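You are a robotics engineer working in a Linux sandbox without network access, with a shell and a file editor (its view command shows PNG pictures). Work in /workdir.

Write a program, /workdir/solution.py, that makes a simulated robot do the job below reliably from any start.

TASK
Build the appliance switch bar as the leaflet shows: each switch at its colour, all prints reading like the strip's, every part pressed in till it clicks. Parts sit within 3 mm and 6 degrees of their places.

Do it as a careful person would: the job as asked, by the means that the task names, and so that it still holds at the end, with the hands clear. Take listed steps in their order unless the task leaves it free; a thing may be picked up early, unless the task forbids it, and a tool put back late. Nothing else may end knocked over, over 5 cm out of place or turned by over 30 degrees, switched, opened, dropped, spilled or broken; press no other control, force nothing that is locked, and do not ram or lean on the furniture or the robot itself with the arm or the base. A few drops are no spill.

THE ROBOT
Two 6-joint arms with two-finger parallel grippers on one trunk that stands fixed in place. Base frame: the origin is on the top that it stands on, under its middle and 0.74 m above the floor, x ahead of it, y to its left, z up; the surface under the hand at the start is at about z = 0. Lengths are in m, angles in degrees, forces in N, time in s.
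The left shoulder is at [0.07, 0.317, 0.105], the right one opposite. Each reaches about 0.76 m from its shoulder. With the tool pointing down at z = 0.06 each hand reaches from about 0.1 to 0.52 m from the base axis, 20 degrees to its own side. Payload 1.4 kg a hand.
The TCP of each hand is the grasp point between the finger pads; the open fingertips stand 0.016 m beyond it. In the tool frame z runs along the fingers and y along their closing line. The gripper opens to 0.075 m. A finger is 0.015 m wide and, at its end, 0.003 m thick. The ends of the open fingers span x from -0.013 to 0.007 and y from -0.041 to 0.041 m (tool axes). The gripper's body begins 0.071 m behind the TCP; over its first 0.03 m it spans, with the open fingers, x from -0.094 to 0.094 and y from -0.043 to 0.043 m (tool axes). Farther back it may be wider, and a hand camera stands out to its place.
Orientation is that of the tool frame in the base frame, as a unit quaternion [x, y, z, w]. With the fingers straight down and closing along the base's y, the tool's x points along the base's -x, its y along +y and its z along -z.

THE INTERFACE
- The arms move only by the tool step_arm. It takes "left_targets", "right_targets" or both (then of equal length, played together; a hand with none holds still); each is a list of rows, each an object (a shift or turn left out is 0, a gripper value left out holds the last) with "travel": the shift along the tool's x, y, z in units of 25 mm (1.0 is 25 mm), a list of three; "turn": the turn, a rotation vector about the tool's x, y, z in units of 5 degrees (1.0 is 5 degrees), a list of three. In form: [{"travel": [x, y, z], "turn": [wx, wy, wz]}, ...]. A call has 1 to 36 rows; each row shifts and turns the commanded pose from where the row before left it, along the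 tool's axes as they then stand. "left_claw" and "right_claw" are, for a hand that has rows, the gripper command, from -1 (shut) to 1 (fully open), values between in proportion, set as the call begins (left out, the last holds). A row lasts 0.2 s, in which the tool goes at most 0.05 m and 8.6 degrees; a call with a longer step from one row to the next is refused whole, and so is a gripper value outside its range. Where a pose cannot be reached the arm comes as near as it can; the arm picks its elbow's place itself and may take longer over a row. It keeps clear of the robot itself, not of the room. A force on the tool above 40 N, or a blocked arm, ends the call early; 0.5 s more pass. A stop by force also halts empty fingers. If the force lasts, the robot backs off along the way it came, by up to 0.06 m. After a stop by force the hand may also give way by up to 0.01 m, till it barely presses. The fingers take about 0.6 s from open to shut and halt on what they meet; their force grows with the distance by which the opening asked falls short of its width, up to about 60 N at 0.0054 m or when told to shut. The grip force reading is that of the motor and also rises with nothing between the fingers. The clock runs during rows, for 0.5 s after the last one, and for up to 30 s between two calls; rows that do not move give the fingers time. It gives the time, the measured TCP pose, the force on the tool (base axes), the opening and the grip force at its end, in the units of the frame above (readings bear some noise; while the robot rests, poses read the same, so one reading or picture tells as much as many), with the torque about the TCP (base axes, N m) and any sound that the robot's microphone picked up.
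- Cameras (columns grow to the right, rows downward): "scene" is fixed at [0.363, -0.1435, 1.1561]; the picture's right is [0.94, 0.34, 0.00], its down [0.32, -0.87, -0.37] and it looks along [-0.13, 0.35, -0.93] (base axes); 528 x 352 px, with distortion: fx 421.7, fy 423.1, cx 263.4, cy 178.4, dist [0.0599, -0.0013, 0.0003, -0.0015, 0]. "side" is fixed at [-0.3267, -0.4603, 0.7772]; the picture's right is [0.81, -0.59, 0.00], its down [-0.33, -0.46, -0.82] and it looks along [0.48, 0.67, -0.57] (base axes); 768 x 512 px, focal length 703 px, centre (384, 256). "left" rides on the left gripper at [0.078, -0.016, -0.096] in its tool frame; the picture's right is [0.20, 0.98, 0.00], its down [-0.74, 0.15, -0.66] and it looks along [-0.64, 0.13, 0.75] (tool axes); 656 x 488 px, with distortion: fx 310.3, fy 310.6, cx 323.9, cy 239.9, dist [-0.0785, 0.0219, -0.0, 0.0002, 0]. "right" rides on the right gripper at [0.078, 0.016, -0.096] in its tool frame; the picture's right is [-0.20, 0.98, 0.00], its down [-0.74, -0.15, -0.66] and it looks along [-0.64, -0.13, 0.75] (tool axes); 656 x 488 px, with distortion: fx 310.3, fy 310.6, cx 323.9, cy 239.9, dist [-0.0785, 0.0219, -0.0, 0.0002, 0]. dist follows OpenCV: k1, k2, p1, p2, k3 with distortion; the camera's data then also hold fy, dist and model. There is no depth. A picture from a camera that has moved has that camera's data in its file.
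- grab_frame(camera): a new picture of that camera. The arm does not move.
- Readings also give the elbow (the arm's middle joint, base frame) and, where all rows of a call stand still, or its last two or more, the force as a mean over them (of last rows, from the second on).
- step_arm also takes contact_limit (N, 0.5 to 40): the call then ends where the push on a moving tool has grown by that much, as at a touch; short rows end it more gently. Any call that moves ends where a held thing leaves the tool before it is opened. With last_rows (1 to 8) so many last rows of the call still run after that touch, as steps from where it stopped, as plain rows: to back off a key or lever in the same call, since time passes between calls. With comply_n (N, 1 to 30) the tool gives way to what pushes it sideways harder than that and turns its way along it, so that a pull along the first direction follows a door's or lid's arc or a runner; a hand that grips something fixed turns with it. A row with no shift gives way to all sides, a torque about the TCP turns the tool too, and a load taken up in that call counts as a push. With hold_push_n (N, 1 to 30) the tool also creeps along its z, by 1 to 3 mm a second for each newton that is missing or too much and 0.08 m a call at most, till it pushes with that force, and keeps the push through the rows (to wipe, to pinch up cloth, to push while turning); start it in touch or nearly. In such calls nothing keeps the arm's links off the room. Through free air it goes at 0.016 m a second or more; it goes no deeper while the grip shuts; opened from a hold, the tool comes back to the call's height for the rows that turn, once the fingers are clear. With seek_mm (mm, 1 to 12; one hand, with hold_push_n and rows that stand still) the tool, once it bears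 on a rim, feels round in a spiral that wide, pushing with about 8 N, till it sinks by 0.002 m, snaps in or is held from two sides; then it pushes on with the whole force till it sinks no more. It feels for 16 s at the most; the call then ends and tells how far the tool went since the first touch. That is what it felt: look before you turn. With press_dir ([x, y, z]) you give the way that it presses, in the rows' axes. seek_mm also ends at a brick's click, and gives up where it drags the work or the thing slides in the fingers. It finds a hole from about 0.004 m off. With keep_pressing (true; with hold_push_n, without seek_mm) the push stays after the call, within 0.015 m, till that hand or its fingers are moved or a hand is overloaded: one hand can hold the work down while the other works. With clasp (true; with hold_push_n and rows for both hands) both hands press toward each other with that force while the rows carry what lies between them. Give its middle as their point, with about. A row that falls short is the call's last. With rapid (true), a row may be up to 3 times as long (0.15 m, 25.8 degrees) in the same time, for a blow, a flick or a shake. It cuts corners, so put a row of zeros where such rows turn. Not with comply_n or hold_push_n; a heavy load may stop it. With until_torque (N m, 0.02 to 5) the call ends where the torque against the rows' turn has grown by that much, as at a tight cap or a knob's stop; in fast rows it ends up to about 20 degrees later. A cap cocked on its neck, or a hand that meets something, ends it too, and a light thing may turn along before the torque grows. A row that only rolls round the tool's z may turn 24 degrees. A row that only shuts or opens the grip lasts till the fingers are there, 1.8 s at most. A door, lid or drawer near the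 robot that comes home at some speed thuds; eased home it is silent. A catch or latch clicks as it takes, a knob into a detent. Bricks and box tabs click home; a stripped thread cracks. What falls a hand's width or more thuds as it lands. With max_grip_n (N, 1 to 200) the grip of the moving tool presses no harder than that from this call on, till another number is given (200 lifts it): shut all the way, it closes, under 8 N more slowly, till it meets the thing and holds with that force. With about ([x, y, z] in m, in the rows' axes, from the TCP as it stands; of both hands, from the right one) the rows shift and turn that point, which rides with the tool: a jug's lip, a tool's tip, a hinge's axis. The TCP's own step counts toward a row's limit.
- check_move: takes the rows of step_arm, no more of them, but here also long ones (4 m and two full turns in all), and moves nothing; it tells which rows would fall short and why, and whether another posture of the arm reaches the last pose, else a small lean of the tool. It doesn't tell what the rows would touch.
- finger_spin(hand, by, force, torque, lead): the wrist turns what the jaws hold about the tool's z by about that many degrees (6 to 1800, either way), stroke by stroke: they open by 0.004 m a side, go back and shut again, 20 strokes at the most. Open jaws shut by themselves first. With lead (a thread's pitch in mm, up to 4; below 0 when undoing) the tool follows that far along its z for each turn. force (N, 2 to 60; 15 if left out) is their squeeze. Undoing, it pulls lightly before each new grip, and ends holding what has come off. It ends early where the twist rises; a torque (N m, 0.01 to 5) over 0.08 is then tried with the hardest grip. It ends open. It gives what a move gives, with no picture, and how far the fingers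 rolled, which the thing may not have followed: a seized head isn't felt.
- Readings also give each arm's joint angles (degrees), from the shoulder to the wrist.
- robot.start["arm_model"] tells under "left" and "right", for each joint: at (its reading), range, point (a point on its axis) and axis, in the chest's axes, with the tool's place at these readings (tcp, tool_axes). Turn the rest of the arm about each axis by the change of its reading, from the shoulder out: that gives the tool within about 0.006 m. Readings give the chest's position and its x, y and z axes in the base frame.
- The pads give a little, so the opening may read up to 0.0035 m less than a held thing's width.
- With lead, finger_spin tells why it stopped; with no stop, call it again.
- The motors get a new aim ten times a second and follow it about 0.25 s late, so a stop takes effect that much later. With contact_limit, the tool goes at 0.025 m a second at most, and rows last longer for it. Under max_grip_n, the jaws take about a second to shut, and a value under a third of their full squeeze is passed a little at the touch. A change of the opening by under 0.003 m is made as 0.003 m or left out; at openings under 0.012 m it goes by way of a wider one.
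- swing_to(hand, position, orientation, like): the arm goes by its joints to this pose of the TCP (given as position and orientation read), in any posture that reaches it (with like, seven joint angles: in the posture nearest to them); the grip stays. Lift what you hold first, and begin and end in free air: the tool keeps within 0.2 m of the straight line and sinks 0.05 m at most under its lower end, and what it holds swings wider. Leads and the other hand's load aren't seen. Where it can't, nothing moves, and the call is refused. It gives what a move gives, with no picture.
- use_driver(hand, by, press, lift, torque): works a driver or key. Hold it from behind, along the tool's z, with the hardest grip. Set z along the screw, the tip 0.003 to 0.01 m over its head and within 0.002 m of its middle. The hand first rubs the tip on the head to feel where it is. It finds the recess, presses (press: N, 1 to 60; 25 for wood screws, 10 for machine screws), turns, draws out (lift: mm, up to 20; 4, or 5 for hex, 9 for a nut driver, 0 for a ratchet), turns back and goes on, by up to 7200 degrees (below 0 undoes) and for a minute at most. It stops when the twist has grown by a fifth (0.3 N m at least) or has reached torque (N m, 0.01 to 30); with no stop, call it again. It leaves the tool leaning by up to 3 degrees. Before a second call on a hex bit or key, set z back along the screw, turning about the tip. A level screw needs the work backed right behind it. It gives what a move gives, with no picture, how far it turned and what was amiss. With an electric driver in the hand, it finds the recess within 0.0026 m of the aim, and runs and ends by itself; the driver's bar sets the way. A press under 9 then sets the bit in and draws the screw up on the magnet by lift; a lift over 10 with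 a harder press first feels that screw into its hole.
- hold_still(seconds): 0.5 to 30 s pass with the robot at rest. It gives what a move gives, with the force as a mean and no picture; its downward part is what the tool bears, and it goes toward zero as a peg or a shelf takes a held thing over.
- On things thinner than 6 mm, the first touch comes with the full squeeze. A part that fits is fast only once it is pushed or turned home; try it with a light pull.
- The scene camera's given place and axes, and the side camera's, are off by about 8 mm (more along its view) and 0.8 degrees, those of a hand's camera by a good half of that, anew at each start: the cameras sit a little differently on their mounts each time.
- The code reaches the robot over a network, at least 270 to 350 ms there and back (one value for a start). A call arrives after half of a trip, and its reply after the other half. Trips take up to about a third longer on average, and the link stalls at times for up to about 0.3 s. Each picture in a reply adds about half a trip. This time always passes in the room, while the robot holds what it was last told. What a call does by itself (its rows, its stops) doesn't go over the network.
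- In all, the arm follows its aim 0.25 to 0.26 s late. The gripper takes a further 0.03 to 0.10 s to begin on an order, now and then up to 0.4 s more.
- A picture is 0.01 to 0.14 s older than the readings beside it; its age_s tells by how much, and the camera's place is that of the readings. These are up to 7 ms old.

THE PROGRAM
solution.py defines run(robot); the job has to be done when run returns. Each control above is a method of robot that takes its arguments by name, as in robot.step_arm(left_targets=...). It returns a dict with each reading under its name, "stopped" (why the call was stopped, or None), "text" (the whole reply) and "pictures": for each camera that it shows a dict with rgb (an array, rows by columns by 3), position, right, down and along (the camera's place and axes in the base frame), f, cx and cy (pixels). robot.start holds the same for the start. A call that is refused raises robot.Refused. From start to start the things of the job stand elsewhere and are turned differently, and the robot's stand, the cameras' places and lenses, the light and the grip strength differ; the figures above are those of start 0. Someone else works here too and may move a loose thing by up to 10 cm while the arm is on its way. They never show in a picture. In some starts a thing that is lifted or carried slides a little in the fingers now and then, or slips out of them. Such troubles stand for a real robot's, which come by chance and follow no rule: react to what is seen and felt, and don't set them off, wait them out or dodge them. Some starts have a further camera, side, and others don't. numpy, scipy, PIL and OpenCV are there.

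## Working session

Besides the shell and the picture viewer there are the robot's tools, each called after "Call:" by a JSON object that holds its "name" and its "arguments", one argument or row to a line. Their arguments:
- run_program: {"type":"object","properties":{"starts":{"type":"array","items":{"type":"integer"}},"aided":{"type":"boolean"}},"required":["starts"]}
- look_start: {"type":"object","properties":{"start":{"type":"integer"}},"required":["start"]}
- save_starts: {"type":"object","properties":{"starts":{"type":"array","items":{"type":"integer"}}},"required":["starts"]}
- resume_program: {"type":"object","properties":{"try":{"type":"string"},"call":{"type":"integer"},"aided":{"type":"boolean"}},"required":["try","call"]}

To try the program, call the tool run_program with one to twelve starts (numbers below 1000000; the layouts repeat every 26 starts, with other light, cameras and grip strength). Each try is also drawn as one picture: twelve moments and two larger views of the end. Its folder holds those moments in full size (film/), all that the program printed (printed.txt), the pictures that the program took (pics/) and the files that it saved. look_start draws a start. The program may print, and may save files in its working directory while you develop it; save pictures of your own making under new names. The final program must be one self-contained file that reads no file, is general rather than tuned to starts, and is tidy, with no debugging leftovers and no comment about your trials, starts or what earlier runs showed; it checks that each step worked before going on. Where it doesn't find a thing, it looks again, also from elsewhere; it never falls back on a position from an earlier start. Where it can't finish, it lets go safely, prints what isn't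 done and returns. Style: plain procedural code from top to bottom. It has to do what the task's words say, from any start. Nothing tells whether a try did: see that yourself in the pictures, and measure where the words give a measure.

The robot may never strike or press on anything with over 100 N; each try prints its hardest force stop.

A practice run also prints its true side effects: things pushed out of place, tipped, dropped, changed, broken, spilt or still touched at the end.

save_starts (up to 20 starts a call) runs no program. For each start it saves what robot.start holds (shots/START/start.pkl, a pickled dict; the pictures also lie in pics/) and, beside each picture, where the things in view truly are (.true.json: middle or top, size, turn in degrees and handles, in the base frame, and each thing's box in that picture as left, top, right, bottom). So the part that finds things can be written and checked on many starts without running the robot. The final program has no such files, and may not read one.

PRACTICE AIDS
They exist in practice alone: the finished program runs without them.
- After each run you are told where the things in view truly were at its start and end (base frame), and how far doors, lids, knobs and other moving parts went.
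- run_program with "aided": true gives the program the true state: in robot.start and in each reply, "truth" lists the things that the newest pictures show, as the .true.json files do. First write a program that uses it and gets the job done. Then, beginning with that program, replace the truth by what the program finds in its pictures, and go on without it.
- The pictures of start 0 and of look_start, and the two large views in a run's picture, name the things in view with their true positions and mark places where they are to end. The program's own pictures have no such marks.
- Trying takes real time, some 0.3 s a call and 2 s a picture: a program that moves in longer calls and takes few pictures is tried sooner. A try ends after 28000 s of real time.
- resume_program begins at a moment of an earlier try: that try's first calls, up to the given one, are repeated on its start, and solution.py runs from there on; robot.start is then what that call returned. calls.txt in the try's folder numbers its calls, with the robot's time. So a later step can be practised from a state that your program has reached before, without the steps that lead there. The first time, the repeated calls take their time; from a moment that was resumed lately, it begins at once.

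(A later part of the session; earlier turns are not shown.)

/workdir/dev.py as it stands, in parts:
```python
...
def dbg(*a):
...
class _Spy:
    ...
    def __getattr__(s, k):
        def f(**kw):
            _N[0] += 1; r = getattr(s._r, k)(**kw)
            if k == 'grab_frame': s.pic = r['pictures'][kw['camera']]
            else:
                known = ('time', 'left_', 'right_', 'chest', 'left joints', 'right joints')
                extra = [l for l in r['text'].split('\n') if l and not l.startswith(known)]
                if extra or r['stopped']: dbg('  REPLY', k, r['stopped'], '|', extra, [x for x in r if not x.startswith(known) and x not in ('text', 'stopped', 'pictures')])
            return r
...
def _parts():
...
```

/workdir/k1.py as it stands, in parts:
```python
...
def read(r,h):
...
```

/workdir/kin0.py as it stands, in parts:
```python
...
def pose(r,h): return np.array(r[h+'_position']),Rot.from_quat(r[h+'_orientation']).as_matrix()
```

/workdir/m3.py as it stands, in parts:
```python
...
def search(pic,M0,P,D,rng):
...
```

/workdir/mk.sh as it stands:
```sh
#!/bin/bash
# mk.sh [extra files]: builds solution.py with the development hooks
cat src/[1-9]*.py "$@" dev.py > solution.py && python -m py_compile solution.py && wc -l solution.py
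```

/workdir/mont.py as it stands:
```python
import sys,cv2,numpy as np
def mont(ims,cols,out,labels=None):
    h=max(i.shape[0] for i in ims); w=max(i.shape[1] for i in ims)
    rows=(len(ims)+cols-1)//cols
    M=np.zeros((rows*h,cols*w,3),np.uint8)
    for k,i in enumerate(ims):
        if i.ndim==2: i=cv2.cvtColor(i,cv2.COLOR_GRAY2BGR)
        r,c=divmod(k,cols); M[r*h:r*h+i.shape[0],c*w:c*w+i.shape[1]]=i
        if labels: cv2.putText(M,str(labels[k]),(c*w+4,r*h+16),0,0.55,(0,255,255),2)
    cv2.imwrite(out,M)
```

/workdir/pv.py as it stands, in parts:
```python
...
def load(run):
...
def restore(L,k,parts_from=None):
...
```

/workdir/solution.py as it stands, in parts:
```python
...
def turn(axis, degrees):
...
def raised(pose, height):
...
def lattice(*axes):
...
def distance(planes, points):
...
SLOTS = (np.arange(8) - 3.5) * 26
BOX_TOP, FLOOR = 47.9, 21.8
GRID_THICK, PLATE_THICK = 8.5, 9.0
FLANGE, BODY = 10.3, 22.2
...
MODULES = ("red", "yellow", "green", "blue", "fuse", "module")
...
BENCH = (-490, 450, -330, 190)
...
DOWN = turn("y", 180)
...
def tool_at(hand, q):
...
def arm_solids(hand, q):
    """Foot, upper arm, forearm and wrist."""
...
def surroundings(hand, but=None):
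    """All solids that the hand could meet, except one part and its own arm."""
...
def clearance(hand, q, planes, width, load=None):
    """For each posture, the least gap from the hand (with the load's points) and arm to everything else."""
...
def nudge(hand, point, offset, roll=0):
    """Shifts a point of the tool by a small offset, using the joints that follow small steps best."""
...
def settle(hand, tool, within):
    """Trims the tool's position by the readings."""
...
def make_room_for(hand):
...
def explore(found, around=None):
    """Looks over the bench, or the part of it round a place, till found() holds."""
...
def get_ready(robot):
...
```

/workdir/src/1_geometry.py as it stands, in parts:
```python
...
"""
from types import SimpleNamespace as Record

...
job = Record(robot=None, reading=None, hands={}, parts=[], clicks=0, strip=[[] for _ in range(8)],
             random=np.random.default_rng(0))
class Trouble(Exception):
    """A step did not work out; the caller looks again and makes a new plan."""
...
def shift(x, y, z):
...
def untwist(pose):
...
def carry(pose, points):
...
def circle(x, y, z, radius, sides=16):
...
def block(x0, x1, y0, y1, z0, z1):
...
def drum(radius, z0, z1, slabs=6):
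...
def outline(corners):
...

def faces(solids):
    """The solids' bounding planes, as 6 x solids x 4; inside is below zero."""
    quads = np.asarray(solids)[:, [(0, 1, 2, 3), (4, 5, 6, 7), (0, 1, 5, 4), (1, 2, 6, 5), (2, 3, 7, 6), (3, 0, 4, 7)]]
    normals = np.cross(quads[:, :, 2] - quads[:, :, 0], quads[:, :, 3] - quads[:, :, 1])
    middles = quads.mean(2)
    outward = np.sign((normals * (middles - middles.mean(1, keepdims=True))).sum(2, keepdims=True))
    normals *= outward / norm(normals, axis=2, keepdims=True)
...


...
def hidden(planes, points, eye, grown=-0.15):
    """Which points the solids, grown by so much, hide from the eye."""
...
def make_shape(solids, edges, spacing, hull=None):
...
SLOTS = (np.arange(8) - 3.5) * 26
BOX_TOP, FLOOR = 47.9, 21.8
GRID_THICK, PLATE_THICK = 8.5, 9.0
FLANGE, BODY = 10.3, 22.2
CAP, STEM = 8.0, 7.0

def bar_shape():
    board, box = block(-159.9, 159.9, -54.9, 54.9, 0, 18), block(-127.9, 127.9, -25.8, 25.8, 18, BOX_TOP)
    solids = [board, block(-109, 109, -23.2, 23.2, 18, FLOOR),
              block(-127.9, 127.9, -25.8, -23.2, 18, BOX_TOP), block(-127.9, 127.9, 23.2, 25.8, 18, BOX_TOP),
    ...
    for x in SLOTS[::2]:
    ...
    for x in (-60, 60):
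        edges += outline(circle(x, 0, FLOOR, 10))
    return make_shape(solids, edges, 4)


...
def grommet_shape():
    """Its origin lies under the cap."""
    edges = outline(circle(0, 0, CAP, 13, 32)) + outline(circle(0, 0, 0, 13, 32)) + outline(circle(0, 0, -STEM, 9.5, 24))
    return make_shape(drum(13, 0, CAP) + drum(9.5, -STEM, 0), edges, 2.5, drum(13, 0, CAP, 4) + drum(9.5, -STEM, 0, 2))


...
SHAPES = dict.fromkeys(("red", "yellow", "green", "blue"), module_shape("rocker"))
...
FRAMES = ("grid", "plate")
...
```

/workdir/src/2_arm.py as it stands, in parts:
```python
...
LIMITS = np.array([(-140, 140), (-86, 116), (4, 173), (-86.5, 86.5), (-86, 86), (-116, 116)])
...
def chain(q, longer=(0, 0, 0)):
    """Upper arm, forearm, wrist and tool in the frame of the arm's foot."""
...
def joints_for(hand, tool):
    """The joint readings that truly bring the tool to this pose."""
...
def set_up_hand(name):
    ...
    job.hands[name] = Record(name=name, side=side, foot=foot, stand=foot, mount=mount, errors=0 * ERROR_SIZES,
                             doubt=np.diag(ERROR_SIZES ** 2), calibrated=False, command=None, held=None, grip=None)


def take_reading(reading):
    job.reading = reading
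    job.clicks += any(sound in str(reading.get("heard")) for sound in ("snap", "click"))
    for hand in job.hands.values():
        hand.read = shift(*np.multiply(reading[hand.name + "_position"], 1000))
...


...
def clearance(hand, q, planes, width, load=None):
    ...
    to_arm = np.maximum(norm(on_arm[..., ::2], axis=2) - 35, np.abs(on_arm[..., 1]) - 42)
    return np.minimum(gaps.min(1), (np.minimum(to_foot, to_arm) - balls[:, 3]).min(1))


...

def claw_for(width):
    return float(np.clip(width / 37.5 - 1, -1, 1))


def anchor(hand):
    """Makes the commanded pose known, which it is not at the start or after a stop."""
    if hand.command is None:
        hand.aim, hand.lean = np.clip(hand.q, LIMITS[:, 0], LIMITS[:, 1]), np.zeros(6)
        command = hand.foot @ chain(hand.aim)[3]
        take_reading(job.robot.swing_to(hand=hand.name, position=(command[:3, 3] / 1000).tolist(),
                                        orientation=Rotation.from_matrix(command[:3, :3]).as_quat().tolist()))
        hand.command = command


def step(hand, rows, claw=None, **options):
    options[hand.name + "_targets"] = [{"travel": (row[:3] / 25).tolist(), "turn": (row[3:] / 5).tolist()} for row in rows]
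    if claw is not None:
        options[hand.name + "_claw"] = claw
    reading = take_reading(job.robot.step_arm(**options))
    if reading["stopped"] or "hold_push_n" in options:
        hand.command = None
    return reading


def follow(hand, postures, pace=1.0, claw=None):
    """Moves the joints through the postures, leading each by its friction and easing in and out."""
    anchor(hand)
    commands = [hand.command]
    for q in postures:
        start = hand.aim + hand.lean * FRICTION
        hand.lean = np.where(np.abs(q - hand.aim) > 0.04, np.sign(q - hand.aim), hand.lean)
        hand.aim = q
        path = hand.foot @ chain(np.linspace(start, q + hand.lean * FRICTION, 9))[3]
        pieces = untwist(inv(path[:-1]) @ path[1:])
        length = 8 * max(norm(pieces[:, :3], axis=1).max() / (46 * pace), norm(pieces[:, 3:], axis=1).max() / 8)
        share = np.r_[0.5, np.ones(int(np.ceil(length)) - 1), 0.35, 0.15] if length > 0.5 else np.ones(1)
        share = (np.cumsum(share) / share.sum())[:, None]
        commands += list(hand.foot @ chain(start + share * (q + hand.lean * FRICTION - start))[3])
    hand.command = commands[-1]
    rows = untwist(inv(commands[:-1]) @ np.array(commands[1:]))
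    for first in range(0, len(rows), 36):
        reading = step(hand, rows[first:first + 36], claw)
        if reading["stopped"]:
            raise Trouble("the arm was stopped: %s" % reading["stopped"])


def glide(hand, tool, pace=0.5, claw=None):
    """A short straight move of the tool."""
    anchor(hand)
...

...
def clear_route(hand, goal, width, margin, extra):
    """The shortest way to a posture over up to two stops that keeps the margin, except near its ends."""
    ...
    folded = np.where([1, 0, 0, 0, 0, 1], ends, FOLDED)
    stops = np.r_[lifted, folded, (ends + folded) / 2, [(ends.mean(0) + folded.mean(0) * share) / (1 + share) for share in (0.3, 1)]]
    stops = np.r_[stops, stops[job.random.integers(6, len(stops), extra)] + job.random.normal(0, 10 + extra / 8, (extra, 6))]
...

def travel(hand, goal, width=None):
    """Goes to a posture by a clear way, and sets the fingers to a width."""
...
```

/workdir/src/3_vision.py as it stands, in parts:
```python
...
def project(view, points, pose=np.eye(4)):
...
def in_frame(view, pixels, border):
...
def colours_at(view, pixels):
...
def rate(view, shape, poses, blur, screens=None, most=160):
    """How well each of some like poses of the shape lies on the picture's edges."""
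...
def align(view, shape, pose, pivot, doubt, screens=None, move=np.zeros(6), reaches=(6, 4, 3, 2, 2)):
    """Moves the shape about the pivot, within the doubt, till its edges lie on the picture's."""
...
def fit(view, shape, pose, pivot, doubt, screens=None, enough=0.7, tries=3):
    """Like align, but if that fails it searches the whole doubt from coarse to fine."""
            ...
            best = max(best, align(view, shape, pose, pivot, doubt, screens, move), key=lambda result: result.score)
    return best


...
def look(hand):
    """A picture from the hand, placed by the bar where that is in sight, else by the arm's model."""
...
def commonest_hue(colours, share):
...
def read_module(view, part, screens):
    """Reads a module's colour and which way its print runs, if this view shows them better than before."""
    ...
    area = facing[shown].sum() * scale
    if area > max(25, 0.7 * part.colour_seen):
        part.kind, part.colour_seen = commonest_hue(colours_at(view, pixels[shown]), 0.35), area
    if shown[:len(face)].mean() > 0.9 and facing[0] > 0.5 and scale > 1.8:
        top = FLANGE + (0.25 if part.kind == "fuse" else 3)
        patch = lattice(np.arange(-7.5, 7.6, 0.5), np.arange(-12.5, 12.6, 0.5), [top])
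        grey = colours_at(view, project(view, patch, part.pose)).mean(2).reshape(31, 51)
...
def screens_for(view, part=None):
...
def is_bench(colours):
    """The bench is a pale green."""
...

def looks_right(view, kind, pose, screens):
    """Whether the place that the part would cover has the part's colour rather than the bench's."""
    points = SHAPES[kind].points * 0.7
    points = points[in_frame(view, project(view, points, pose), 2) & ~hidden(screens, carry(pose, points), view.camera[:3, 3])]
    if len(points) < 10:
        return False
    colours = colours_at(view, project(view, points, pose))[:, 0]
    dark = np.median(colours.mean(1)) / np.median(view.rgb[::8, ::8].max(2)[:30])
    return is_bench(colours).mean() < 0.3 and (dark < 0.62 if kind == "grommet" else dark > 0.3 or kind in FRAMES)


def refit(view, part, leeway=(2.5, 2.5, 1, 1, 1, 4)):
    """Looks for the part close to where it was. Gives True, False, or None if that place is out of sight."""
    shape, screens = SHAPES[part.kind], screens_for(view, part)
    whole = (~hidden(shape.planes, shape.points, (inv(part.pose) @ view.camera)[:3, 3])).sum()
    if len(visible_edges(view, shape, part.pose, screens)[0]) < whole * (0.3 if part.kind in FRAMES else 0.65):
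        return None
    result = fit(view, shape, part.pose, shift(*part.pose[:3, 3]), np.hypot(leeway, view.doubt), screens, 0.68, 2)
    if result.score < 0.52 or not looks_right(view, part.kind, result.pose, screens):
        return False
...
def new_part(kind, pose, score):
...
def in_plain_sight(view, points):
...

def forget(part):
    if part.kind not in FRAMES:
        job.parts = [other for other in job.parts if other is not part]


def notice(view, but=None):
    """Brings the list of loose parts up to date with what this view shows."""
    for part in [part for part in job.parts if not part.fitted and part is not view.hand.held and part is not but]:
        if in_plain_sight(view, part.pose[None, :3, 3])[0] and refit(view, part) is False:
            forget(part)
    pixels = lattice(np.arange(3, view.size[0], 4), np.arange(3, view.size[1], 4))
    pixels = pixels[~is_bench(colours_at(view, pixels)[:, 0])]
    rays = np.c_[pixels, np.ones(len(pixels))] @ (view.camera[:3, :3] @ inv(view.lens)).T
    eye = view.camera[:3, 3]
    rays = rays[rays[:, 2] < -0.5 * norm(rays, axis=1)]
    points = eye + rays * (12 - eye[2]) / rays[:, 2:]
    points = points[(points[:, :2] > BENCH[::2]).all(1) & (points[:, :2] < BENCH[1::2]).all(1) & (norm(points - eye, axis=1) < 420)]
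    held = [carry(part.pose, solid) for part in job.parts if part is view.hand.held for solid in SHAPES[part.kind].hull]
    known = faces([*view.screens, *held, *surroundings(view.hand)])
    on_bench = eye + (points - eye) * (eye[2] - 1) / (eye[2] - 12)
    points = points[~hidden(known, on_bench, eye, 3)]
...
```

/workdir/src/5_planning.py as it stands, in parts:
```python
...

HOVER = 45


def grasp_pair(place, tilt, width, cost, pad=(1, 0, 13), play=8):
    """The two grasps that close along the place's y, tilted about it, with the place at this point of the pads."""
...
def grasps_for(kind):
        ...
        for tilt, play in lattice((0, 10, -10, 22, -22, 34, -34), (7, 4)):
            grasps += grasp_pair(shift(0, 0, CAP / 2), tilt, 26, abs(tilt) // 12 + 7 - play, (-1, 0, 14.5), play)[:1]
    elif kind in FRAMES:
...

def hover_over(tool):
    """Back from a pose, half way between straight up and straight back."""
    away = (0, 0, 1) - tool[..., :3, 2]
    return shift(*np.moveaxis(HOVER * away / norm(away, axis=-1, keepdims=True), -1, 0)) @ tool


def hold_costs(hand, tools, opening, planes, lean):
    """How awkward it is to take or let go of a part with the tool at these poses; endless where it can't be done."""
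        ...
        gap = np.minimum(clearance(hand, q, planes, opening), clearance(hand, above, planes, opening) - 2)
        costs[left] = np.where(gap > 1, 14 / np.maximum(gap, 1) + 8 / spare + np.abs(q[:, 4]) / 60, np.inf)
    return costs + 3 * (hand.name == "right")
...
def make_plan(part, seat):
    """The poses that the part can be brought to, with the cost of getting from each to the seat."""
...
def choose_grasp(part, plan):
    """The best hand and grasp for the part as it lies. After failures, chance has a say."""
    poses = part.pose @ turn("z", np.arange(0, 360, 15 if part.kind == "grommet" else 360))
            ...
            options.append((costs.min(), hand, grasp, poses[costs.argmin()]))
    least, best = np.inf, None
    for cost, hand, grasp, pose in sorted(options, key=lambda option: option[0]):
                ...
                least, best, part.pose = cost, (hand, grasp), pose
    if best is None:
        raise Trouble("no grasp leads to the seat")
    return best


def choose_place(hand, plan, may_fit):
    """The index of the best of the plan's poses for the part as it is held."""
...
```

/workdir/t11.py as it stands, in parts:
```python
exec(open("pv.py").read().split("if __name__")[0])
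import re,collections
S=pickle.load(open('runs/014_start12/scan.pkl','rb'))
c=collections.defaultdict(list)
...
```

```bash
cd /workdir; python - <<'E'
import re
def sub(f,a,b,n=1):
    s=open(f).read(); assert s.count(a)>=1,(f,a); open(f,'w').write(s.replace(a,b) if n==0 else s.replace(a,b,n))
G='src/1_geometry.py'
sub(G,'from types import','import re\nfrom types import')
sub(G,'''def faces(solids):
    """The solids' bounding planes, as 6 x solids x 4; inside is below zero."""
    quads = np.asarray(solids)[:, [(0, 1, 2, 3), (4, 5, 6, 7), (0, 1, 5, 4), (1, 2, 6, 5), (2, 3, 7, 6), (3, 0, 4, 7)]]
''','''def sides(solids):
    return np.asarray(solids)[:, [(0, 1, 2, 3), (4, 5, 6, 7), (0, 1, 5, 4), (1, 2, 6, 5), (2, 3, 7, 6), (3, 0, 4, 7)]]


def faces(solids):
    """The solids' bounding planes, as 6 x solids x 4; inside is below zero."""
    quads = sides(solids)
''')
sub(G,'BOX_TOP, FLOOR = 47.9, 21.8','BOX_TOP, FLOOR = 47.9, 23.7')
sub(G,'CAP, STEM = 8.0, 7.0','CAP, STEM = 7.5, 7.3')
sub(G,'circle(x, 0, FLOOR, 10)','circle(x, 0, 21.8, 10)')
sub(G,'''    solids = [board, block(-109, 109, -23.2, 23.2, 18, FLOOR),''','''    solids = [board, block(-109, 109, -23.2, 23.2, 18, 21.8),''')
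sub(G,'''    edges = outline(circle(0, 0, CAP, 13, 32)) + outline(circle(0, 0, 0, 13, 32)) + outline(circle(0, 0, -STEM, 9.5, 24))
    return make_shape(drum(13, 0, CAP) + drum(9.5, -STEM, 0), edges, 2.5, drum(13, 0, CAP, 4) + drum(9.5, -STEM, 0, 2))''',
'''    edges = outline(circle(0, 0, CAP, 12.75, 32)) + outline(circle(0, 0, 0, 12.75, 32)) + outline(circle(0, 0, -STEM, 8.5, 24))
    return make_shape(drum(12.75, 0, CAP) + drum(8.5, -STEM, 0), edges, 2.5, drum(13, 0, CAP, 4) + drum(9.5, -STEM, 0, 2))''')

A='src/2_arm.py'
sub(A,'''calibrated=False, command=None, held=None, grip=None)''','''calibrated=False, anchored=False, held=None, grip=None,
                             barred=np.full((1, 6), 999.0), trail=np.zeros((0, 6)))''')
sub(A,'''    job.clicks += any(sound in str(reading.get("heard")) for sound in ("snap", "click"))
''','''    heard = str(reading.get("heard"))
    job.clicks += heard.count("snap") + heard.count("click") - heard.count("pop")
''')
sub(A,'''    return np.minimum(gaps.min(1), (np.minimum(to_foot, to_arm) - balls[:, 3]).min(1))
''','''    to_barred = 3 * (norm((q[:, None] - hand.barred) * (1, 1, 1, 1, 0.7, 0.3), axis=2) - 7)
    return np.c_[gaps, np.minimum(to_foot, to_arm) - balls[:, 3], to_barred].min(1)
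''')
s=open(A).read()
a=s.index('def anchor(hand):'); b=s.index('def follow(')
s=s[:a]+'''def anchor(hand):
    """Makes the commanded pose known, which it is not at the start or after a stop."""
    if not hand.anchored:
        hand.aim, hand.lean = np.clip(hand.q, LIMITS[:, 0], LIMITS[:, 1]), np.zeros(6)
        hand.command = hand.foot @ chain(hand.aim)[3]
        try:
            take_reading(job.robot.swing_to(hand=hand.name, position=(hand.command[:3, 3] / 1000).tolist(),
                                            orientation=Rotation.from_matrix(hand.command[:3, :3]).as_quat().tolist(),
                                            like=list(job.reading[hand.name + "_joint angles"])))
            hand.anchored = True
        except job.robot.Refused:
            hand.anchored = False


def targets(hand, commands):
    """The rows that lead from the first of some commanded poses through the others."""
    rows = untwist(inv(commands[:-1]) @ np.array(commands[1:]))
    return {hand.name + "_targets": [{"travel": (row[:3] / 25).tolist(), "turn": (row[3:] / 5).tolist()} for row in rows]}


def step(hand, commands, claw=None, **options):
    if claw is not None:
        options[hand.name + "_claw"] = claw
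    reading = take_reading(job.robot.step_arm(**targets(hand, commands), **options))
    if reading["stopped"] or "out of reach" in reading["text"]:
        hand.anchored = False
    return reading


def first_refused(hand, postures):
    """The first posture on the way through these that the robot would not take, or None."""
    corners = np.r_[[hand.aim], postures]
    along = np.r_[0, np.cumsum(norm(np.diff(corners, axis=0), axis=1) + 0.01)]
    marks = np.sort(np.r_[along[1:], np.linspace(0, along[-1], 37 - len(postures))[1:-1]])
    q = np.transpose([np.interp(marks, along, joint) for joint in corners.T])
    try:
        text = job.robot.check_move(**targets(hand, [hand.command, *hand.foot @ chain(q)[3]]))["text"]
    except job.robot.Refused:
        return None
    refused = re.search(r"fall short: row (\\d+)", text)
    return q[int(refused[1]) - 1] if refused else None


'''+s[b:]
a=s.index('    hand.command = commands[-1]'); b=s.index('def glide(')
s=s[:a]+'''    hand.command = commands[-1]
    for first in range(0, len(commands) - 1, 36):
        reading = step(hand, commands[first:first + 37], claw)
        if reading["stopped"]:
            raise Trouble("the arm was stopped: %s" % reading["stopped"])
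        if "out of reach" in reading["text"] and np.abs(hand.q - hand.aim).max() > 4:
            raise Trouble("the arm fell short")


'''+s[b:]
s=s.replace('''    stops = np.r_[lifted, folded, (ends''','''    stops = np.r_[lifted, hand.trail[-4:], folded, (ends''')
a=s.index('def travel(')
s=s[:a]+'''def travel(hand, goal, width=None, then=()):
    """Goes to a posture by a clear way, if the robot would go on from there to some others, and sets the fingers."""
    anchor(hand)
    tries = [(16, 24), (16, 90), (8, 90), (4, 150)]
    for _ in range(8):
        route = clear_route(hand, goal, max(width or 0, hand.width), *tries[0])
        if route is None:
            tries = tries[1:] or tries
            continue
        refused = first_refused(hand, [*route, *then])
        if refused is None:
            hand.trail = np.r_[hand.trail, route]
            follow(hand, route, claw=None if width is None else claw_for(width))
            if np.abs(hand.q - goal).max() > 6:
                hand.anchored = False
                raise Trouble("the arm did not arrive")
            return
        dbg('  REFUSED', refused.round(), 'goal', goal.round())
        hand.barred = np.r_[hand.barred, [refused]]
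        if min(norm(refused - end) for end in (goal, *then)) < 12:
            break
    hand.barred = np.r_[hand.barred, [goal]] if len(tries) > 1 else hand.barred
    raise Trouble("no clear way for the arm")


def approach(hand, tool, width=None):
    """Goes to the hover pose that belongs to a pose of the tool."""
    above, there = joints_for(hand, np.array([hover_over(tool), tool]))
    travel(hand, above, width, [np.clip(there, LIMITS[:, 0], LIMITS[:, 1])])
'''
s=s.replace('''def claw_for(width):''','''def hover_over(tool):
    """Back from a pose, half way between straight up and straight back."""
    away = (0, 0, 1) - tool[..., :3, 2]
    return shift(*np.moveaxis(45 * away / norm(away, axis=-1, keepdims=True), -1, 0)) @ tool


def claw_for(width):''')
open(A,'w').write(s)

V='src/3_vision.py'
s=open(V).read()
a=s.index('def looks_right('); b=s.index('def refit(')
s=s[:a]+'''def looks_right(view, kind, pose, screens):
    """Whether the picture has the part's colour where its top would be: white, or black for a grommet."""
    if kind in FRAMES:
        return True
    solids = carry(pose, SHAPES[kind].solids)
    quads = sides(solids[:2])[faces(solids[:2])[..., 2].T > 0.6]
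    rims = np.concatenate([quads, (quads + np.roll(quads, 1, 1)) / 2], 1)
    points = (0.86 * rims + 0.14 * rims.mean(1, keepdims=True)).reshape(-1, 3)
    points = points[in_frame(view, project(view, points), 2) & ~hidden(np.c_["1", screens, faces(solids)], points, view.camera[:3, 3])]
    everything = view.rgb[::8, ::8].reshape(-1, 3)
    if len(points) < 3 or not is_bench(everything).any():
        return False
    colours = colours_at(view, project(view, points))[:, 0]
    brightness = np.percentile(colours.mean(1), 65) / np.median(everything[is_bench(everything)].mean(1))
    view.dbg = (is_bench(colours).mean(), brightness)
    return is_bench(colours).mean() < 0.6 and (brightness < 0.65) == (kind == "grommet")


'''.replace('np.c_["1", screens, faces(solids)]','np.concatenate([screens, faces(solids)], 1)')+s[b:]
open(V,'w').write(s)

P='src/5_planning.py'
s=open(P).read()
a=s.index('def hover_over('); b=s.index('def hold_costs(')
s=s[:a]+s[b:]
s=s.replace('HOVER = 45\n\n\n','')
s=s.replace('tilt, 26, abs(tilt) // 12 + 7 - play, (-1, 0, 14.5), play)','tilt, 25.5, abs(tilt) // 12 + 7 - play, (-1, 0, 14.7), play)')
open(P,'w').write(s)
E
cat > t15.py <<'E'
exec(open("pv.py").read().split("if __name__")[0])
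import collections
R=collections.defaultdict(list)
for run in ('013_start18','013_start6','013_start12','012_start10','012_start6','011_start1','011_start5'):
    L=load(run)
    for k in range(8,len(L),2):
        v=restore(L,k)
        for p in job.parts:
            if p.kind in FRAMES or p.fitted or p is v.hand.held or not in_plain_sight(v,p.pose[None,:3,3])[0]: continue
            sc=screens_for(v,p); r=align(v,SHAPES[p.kind],p.pose,shift(*p.pose[:3,3]),np.hypot((2.5,2.5,1,1,1,4),v.doubt),sc)
            if r.score>0.65 and r.count>35:
                v.dbg=(np.nan,np.nan); ok=looks_right(v,p.kind,r.pose,sc); key='grommet' if p.kind=='grommet' else 'upright' if p.pose[2,2]>.9 else 'side'
                R[key].append(v.dbg)
                if not ok: print(run,k,p.kind,key,p.pose[:3,3],v.dbg)
for k,x in R.items(): print(k,len(x),np.nanpercentile(x,(0,2,50,98,100),axis=0).T)
E
export OMP_NUM_THREADS=1; python t15.py
```

```text
012_start6 26 grommet grommet [60.8   1.63 22.33] (np.float64(0.0), np.float32(0.7269586))
side 61 [[0.   0.   0.   0.   0.06]
 [1.12 1.31 1.64 2.36 2.4 ]]
grommet 23 [[0.   0.   0.   0.   0.  ]
 [0.41 0.42 0.51 0.66 0.73]]
upright 5 [[0.   0.   0.   0.   0.  ]
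 [1.14 1.15 1.39 2.   2.05]]
```

```bash
cd /workdir; python - <<'E'
def sub(f,a,b,n=1):
    s=open(f).read(); assert s.count(a)>=1,(f,a); open(f,'w').write(s.replace(a,b,n))
V='src/3_vision.py'
sub(V,'''    view.dbg = (is_bench(colours).mean(), brightness)
''','')
sub(V,'(brightness < 0.65)','(brightness < 0.88)')
sub(V,'''    if area > max(25, 0.7 * part.colour_seen):
        part.kind, part.colour_seen = commonest_hue(colours_at(view, pixels[shown]), 0.35), area
''','''    if area > max(25, 0.7 * part.colour_seen):
        kind = commonest_hue(colours_at(view, pixels[shown]), 0.35)
        if kind != "fuse" or area > 250:
            part.kind, part.colour_seen = kind, area
''')
sub(V,'''def forget(part):
    if part.kind not in FRAMES:
        job.parts = [other for other in job.parts if other is not part]
''','''def forget(part):
    job.parts = [other for other in job.parts if other is not part]


def search_frame(view, kind):
    """The grid or the plate, wherever it lies in this view, or None."""
    shape, screens = SHAPES[kind], screens_for(view)
    places = lattice(np.arange(BENCH[0] + 100, BENCH[1] - 100, 5), np.arange(-150, BENCH[3], 5), (0, 12, 30, BOX_TOP))
    places = places[in_frame(view, project(view, places), 0) & (norm(places - view.camera[:3, 3], axis=1) < 380)]
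    places = places[np.argsort(norm(project(view, places) - view.size / 2, axis=1))]
    guesses = []
    for angle in range(-90, 90, 4) if len(places) else ():
        poses = shift(*places.T) @ turn("z", angle)
        scores = rate(view, shape, poses, 9, most=60)
        guesses += [(scores[k], poses[k]) for k in np.argsort(-scores)[:24:8]]
    guesses.sort(key=lambda guess: -guess[0])
    results = [fit(view, shape, pose, pose, (6, 6, 8, 4, 4, 3), screens, tries=1) for _, pose in guesses[:12]]
    best = max((result for result in results if result.count > 90), key=lambda result: result.score, default=None)
    return new_part(kind, best.pose, best.score) if best is not None and best.score > 0.68 else None
''')
sub(V,'''        if in_plain_sight(view, part.pose[None, :3, 3])[0] and refit(view, part) is False:
            forget(part)
''','''        if in_plain_sight(view, part.pose[None, :3, 3])[0] and refit(view, part) is False and part.kind not in FRAMES:
            forget(part)
    for kind in set(FRAMES) - {part.kind for part in job.parts}:
        job.parts += filter(None, [search_frame(view, kind)])
''')
P='src/5_planning.py'
sub(P,'''14 / np.maximum(gap, 1) + 8 / spare + np.abs(q[:, 4]) / 60, np.inf)''','''14 / np.maximum(gap, 1) + 8 / spare + strain, np.inf)''')
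sub(P,'''        costs[left] = np.where''','''        strain = np.abs(q[:, 4]) / 60 + np.maximum(q[:, 2] - 128, 0) / 4
        costs[left] = np.where''')
sub(P,'''    if best is None:
        raise Trouble("no grasp leads to the seat")
    return best
''','''    return best
''')
sub(P,'''    least, best = np.inf, None''','''    least, best = np.inf, (None, None)''')
sub(P,'''    """The best hand and grasp for the part as it lies. After failures, chance has a say."""''','''    """The best hand and grasp for the part as it lies, if there is one. After failures, chance has a say."""''')
s=open(P).read()
s+='''

def touches(spot, width, planes):
    """Ways to set the fingertips on a spot, as (cost, hand, pose of the tool), the best first."""
    angle, tilt = lattice(np.arange(0, 360, 180 if width else 15), (0, -10, 10, -20, 20)).T
    tools = spot @ turn("z", angle) @ turn("y", tilt) @ DOWN @ shift(-1.3, 0, -16)
    ways = [(cost, hand, tool) for hand in job.hands.values()
            for cost, tool in zip(hold_costs(hand, tools, width, planes[hand.name], 25) + np.abs(tilt) / 5, tools)]
    return sorted((way for way in ways if np.isfinite(way[0])), key=lambda way: way[0])
'''
open(P,'w').write(s)
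E
cat > src/6_handling.py <<'E'


# ---------------------------------------------------------------- picking up and setting down

def set_fingers(hand, width, **options):
    step(hand, [np.eye(4), np.eye(4)], claw_for(width), **options)


def miss(hand, tool):
    return norm(tool[:3, 3] - tool_at(hand, hand.q)[:3, 3])


def check_hold(hand, leeway=(0.4, 0.3, 0.4, 0.4, 0.5, 0.4)):
    """Looks how the part sits in the fingers, where it may have slid."""
    part, view = hand.held, look(hand)
    if hand.width < hand.grasp.width - 9:
        raise Trouble("the part has left the fingers")
    shape, screens, pads = SHAPES[part.kind], screens_for(view, part), view.tool @ shift(0, 0, 10)
    steady = align(view, shape, part.pose, pads, leeway, screens)
    slid = fit(view, shape, part.pose, pads, (3, 0.8, 3, 1.5, 6, 1.5), screens, 0.72)
    result = slid if slid.score > steady.score + 0.1 else steady
    dbg('  hold %.2f %.2f' % (steady.score, slid.score), 'n', result.count, 'w %.1f' % hand.width, untwist(inv(part.pose) @ result.pose))
    if result.score < 0.45:
        raise Trouble("the part is not seen in the fingers")
    part.pose = result.pose
    if part.kind in MODULES:
        read_module(view, part, screens)
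    hand.grip = inv(view.tool) @ part.pose
    return view


def look_again(hand, part):
    """A close look before touching a part. Gives the view, or None if what it shows calls for a new plan."""
    before, kind, view = part.pose, part.kind, look(hand)
    there = refit(view, part)
    dbg('  refit', there, '%.2f' % part.score, part.kind, untwist(inv(before) @ part.pose))
    if there is False:
        forget(part)
    notice(view, part)
    if there is None:
        raise Trouble("the part is out of sight")
    change = untwist(inv(before) @ part.pose)
    return view if there and part.kind == kind and norm(change[:3]) < 7 and norm(change[3:]) < 12 else None


def pick_up(hand, part, grasp):
    make_room_for(hand)
    approach(hand, part.pose @ grasp.tool, grasp.opening)
    view = look_again(hand, part)
    if view is None:
        return
    tool = part.pose @ grasp.tool @ view.bias
    glide(hand, tool)
    dbg('  arrive', tool_at(hand, hand.q)[:3, 3] - tool[:3, 3], 'dq', hand.q - hand.aim, 'q', hand.q.round(), 'gap', clearance(hand, hand.q[None], faces(surroundings(hand, part)), hand.width), job.reading[hand.name + '_contact_force'])
    if settle(hand, tool, 1.2) > 3:
        raise Trouble("the fingers did not get round the part")
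    set_fingers(hand, 0, max_grip_n=40 if part.kind == "grommet" else 55)
    dbg('  grip', tool_at(hand, hand.q)[:3, 3] - tool[:3, 3], 'w %.1f' % hand.width, 'of', grasp.width, job.reading[hand.name + '_grasp_force'])
    hand.held, hand.grasp, hand.source = part, grasp, part.pose
    hand.grip = inv(tool_at(hand, hand.q) @ inv(view.bias)) @ part.pose
    hand.grip = shift(0, -(hand.grip @ grasp.tool)[1, 3], 0) @ hand.grip
    glide(hand, raised(tool, 18))
    check_hold(hand, (1.2, 0.7, 1.2, 1, 1, 1))


def let_go(hand, width):
    """Opens the fingers and backs off."""
    hand.held.pose = tool_at(hand, hand.q) @ hand.grip
    hand.held = None
    set_fingers(hand, width)
    glide(hand, hover_over(tool_at(hand, hand.q)))


def set_down(hand, pose):
    part = hand.held
    approach(hand, pose @ inv(hand.grip))
    view = check_hold(hand)
    notice(view)
    if distance(faces(surroundings(hand)), carry(pose, SHAPES[part.kind].skin)).min() < -3:
        raise Trouble("the place is taken")
    pose = min((pose, pose @ turn("z", 180)), key=lambda each: norm(each - part.pose))
    tool = pose @ inv(hand.grip) @ view.bias
    glide(hand, tool)
    dbg('  down', tool_at(hand, hand.q)[:3, 3] - tool[:3, 3], job.reading[hand.name + '_contact_force'])
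    if settle(hand, tool, 3) > 7:
        raise Trouble("the part did not get to its place")
    let_go(hand, hand.grasp.opening)


def drag(part):
    """Slides a part that the fingers can't get round to where it has more room, with their tips on its top."""
    skin = carry(part.pose, SHAPES[part.kind].skin)
    spot = shift(*skin.mean(0)[:2], skin[:, 2].max() - 1.5)
    planes = {name: faces(surroundings(hand, part)) for name, hand in job.hands.items()}
    left = job.hands["left"]
    near = faces([*surroundings(left, part), *arm_solids(left, left.q)[:5]])
    moves = turn("z", np.arange(0, 360, 20) + job.random.uniform(0, 20))[:, :3, 0] * 45
    room = np.array([[distance(near, skin + move * share).min() for share in (0, 0.2, 0.5, 1)] for move in moves])
    free = room.min(1) > room[:, 0] - 1
    for move in moves[free][np.argsort(-room[free, -1])]:
        for _, hand, tool in touches(spot, 0, planes)[:12]:
            if np.isfinite(hold_costs(hand, shift(*move)[None] @ tool, 0, planes[hand.name], 25)[0]):
                make_room_for(hand)
                approach(hand, tool, 0)
                before, view = part.pose, look_again(hand, part)
                if view is not None:
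                    tool = shift(*(part.pose - before)[:3, 3]) @ tool @ view.bias
                    for offset in ((0, 0, 0), (0, 0, -7), move + (0, 0, -7), move + (0, 0, 45)):
                        glide(hand, shift(*offset) @ tool, 0.3)
                        dbg('   drag', tool_at(hand, hand.q)[:3, 3] - tool[:3, 3], job.reading[hand.name + '_contact_force'])
                    part.pose = shift(*move) @ part.pose
                    set_fingers(hand, 75)
                    notice(look(hand))
                return
    raise Trouble("the part can't be got at")


# ---------------------------------------------------------------- fitting

def line_up(hand, pose, tip):
    """Brings the held part to a pose, by pictures that show both it and the bar."""
    reach = 120 if hand.held.kind in FRAMES else 0 if hand.held.kind == "grommet" else 19
    for attempt in range(5):
        view = check_hold(hand)
        tool = pose @ inv(hand.grip) @ view.bias
        error = untwist(inv(pose @ shift(*tip)) @ hand.held.pose @ shift(*tip))
        dbg('  line', np.round(error, 1).tolist(), view.placed)
        if abs(error[5]) > 90 and reach:
            raise Trouble("the print runs the other way")
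        if attempt == 4 or view.placed and max(norm(error[:2]), abs(error[2]) / 3, abs(np.radians(error[5])) * reach) < 0.7:
            return view
        if norm(error[:3]) > 3 or norm(error[3:5]) > 2:
            glide(hand, tool)
            settle(hand, tool, 0.7)
        else:
            nudge(hand, carry(hand.grip, tip), -pose[:3, :3] @ error[:3] * (1, 1, 0.5), error[5] * (reach > 0))


def push_till_click(hand, most):
    """Pushes down on what the hand touches, harder and harder, and eases off again."""
    start, clicks = tool_at(hand, hand.q), job.clicks
    before = job.reading[hand.name + "_contact_force"][2]
    for depth in range(6, 50, 5):
        glide(hand, raised(start, -depth))
        force, sunk = job.reading[hand.name + "_contact_force"][2], start[2, 3] - tool_at(hand, hand.q)[2, 3]
        dbg('   push', depth, 'f %.1f' % force, 'from %.1f' % before, 'moved', tool_at(hand, hand.q)[:3, 3] - start[:3, 3])
        if job.clicks > clicks or force > most or sunk > 5:
            break
    glide(hand, raised(tool_at(hand, hand.q), -3))


def insert(hand, seat):
    """Puts the held part into its seat, pushes it home and lets go."""
    part = hand.held
    depth = {"grommet": STEM + 2, "grid": 7, "plate": 13}.get(part.kind, BODY)
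    approach(hand, seat @ inv(hand.grip))
    line_up(hand, raised(seat, depth + 3), (0, 0, -depth * (part.kind not in FRAMES)))
    start = tool_at(hand, hand.aim)
    lag = start[2, 3] - tool_at(hand, hand.q)[2, 3]
    above, read = part.pose[2, 3] - seat[2, 3], tool_at(hand, hand.q)
    for height in sorted({max(depth - 10, -1), -1}, reverse=True):
        glide(hand, raised(start, height - above - lag), 0.25)
        reached = above + tool_at(hand, hand.q)[2, 3] - read[2, 3]
        dbg('   enter', height, 'reached %.1f' % reached, (tool_at(hand, hand.q) - read)[:2, 3], job.reading[hand.name + '_contact_force'])
        if reached > height + 7:
            glide(hand, raised(start, 5))
            raise Trouble("the part did not go in")
    push_till_click(hand, 26)
    let_go(hand, hand.grasp.width + 5)


def is_in_seat(hand, part, seat):
    view = look(hand)
    result = fit(view, SHAPES[part.kind], seat, seat, (2, 2, 4, 3, 3, 3), screens_for(view, part))
    error = untwist(inv(seat) @ result.pose)
    dbg('  SEATED', part.kind, job.clicks, '%.2f' % result.score, error)
    return result.score > 0.5 and norm(error[:2]) < 3 and error[2] < 5 and norm(error[3:5]) < 10


def press(part, along):
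    """Presses a part that is in its seat with the fingertips, on either side of any opening or rocker."""
    top, width = {"grommet": (CAP, 0), "grid": (GRID_THICK, 41), "plate": (PLATE_THICK, 46)}.get(part.kind, (FLANGE, 30.5))
    planes = {name: faces(surroundings(hand, part)) for name, hand in job.hands.items()}
    ways = touches(part.pose @ shift(along, 0, top + 1.5), width, planes)
    if not ways:
        raise Trouble("the part can't be pressed")
    _, hand, tool = ways[0]
    try:
        make_room_for(hand)
        approach(hand, tool, width)
        tool = tool @ look(hand).bias
        glide(hand, raised(tool, 4))
        settle(hand, raised(tool, 4), 1)
        glide(hand, raised(tool, -1))
        push_till_click(hand, 32)
    finally:
        rise(hand)


def rise(hand):
    if tool_at(hand, hand.q)[2, 3] < 90:
        glide(hand, hover_over(tool_at(hand, hand.q)))
E
cat > src/7_job.py <<'E'


# ---------------------------------------------------------------- the job

def next_part(seats):
    """The handiest loose part for one of the open seats, and that seat's index."""
    held = [hand.held for hand in job.hands.values() if hand.held is not None]
    for unread in (False, True):
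        pairs = [(norm(part.pose[:3, 3] - seat[:3, 3]) + 200 * part.failures - 500 * (part.pose[2, 2] > 0.9), k, part)
                 for part in held or job.parts if not part.fitted for k, (kind, seat) in enumerate(seats)
                 if part.kind == ("module" if unread and kind in MODULES else kind)]
        if pairs:
            return min(pairs, key=lambda pair: pair[0])[1:]
    return (0, held[0]) if held else None


def find_part(seats):
    """Like next_part, but looks round, and doubts colours that were read from afar, till there is one."""
    for _ in range(3):
        if explore(lambda: next_part(seats) is not None):
            return next_part(seats)
        for part in job.parts:
            if part.kind in MODULES and part.colour_seen < 1200:
                part.kind, part.colour_seen = "module", 1200
    raise Trouble("no part was found for the %s" % seats[0][0])


def recover(hand):
    """After trouble: rises clear and, if the part has left the fingers, looks for it."""
    set_fingers(hand, 0 if hand.held else hand.width)
    place = tool_at(hand, hand.q)
    if hand.held is not None and hand.width < hand.grasp.width - 9:
        forget(hand.held)
        hand.held, count = None, len(job.parts)
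        glide(hand, hover_over(place), claw=1)
        notice(look(hand))
        explore(lambda: len(job.parts) > count, place[:3, 3])
    else:
        rise(hand)


def press_home():
    """Presses the fitted parts, the latest first, till each has been heard to click and none to come loose."""
    fitted = sorted((part for part in job.parts if part.fitted), key=lambda part: -part.fitted)
    for along in (0, 70, -70):
        for part in fitted[:1 + 3 * (along != 0)]:
            if job.clicks < len(fitted):
                try:
                    dbg('PRESS', part.kind, along)
                    press(part, along * (part.kind in FRAMES))
                except Trouble as trouble:
                    dbg('TROUBLE', trouble)
                    continue
    if job.clicks < len(fitted):
        print("The %s is in its place, but no click was heard." % fitted[0].kind)
    job.clicks = len(fitted)


def fill(seats):
    """Fits a part to each of the seats, given as (kind, pose)."""
    for _ in range(16 * len(seats)):
        index, part = find_part(seats)
        kind, seat = seats[index]
        hand = next((hand for hand in job.hands.values() if hand.held is part), None)
        try:
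            plan = make_plan(part, seat)
            if hand is None:
                hand, grasp = choose_grasp(part, plan)
                if hand is None:
                    part.failures += 1
                    dbg('NOGRASP', part.kind, part.pose[:3, 3], part.failures)
                    if part.failures > 2:
                        drag(part)
                    continue
                dbg('PICK', part.kind, 'for', kind, 'at', part.pose[:3, 3], hand.name, 'cost', grasp.cost, 'from', -grasp.tool[:3, 2], 'x', grasp.tool[:3, 0])
                pick_up(hand, part, grasp)
            if hand.held is part:
                place = choose_place(hand, plan, part.kind == kind and (kind not in MODULES or part.print_seen))
                dbg('PLACE', part.kind, plan.poses[place][:3, 3], plan.poses[place][2, :3], plan.is_seat[place], part.print_seen)
                if plan.is_seat[place]:
                    count = sum(bool(other.fitted) for other in job.parts)
                    insert(hand, plan.poses[place])
                    if not is_in_seat(hand, part, plan.poses[place]) and job.clicks <= count:
                        raise Trouble("the part is not in its seat")
                    part.pose, part.fitted = plan.poses[place], count + 1
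                    del seats[index]
                    press_home()
                else:
                    set_down(hand, plan.poses[place])
        except Trouble as trouble:
            dbg('TROUBLE', trouble)
            part.failures += 1
            if hand is not None:
                recover(hand)
        if not seats:
            return
    raise Trouble("too many attempts")


def run(robot):
    get_ready(robot)
    explore(lambda: len(job.parts) >= 12)
    dbg([''.join(v[0] for v in votes) for votes in job.strip]); _parts()
    top = BOX_TOP + GRID_THICK
    fill([("grommet", shift(x, 0, FLOOR)) for x in (-60, 60)])
    fill([("grid", shift(0, 0, BOX_TOP))])
    fill([(kind, shift(x, 0, top)) for kind, x in zip(("red", "blue", "green", "yellow"), SLOTS[::2])])
    fill([("fuse", shift(x, 0, top)) for x in SLOTS[1::2]])
    fill([("plate", shift(0, 0, top))])
    dbg([''.join(v[0] for v in votes) for votes in job.strip])
    make_room_for(job.hands["right"])
E
sed -i "s/            if k == 'grab_frame': s.pic = r\['pictures'\]\[kw\['camera'\]\]/&\n            elif k == 'check_move': pass/" dev.py
./mk.sh; python -m pyflakes solution.py 2>/dev/null | head; grep -n "hand.command = None\|HOVER" src/*
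```

```text
1585 solution.py
```

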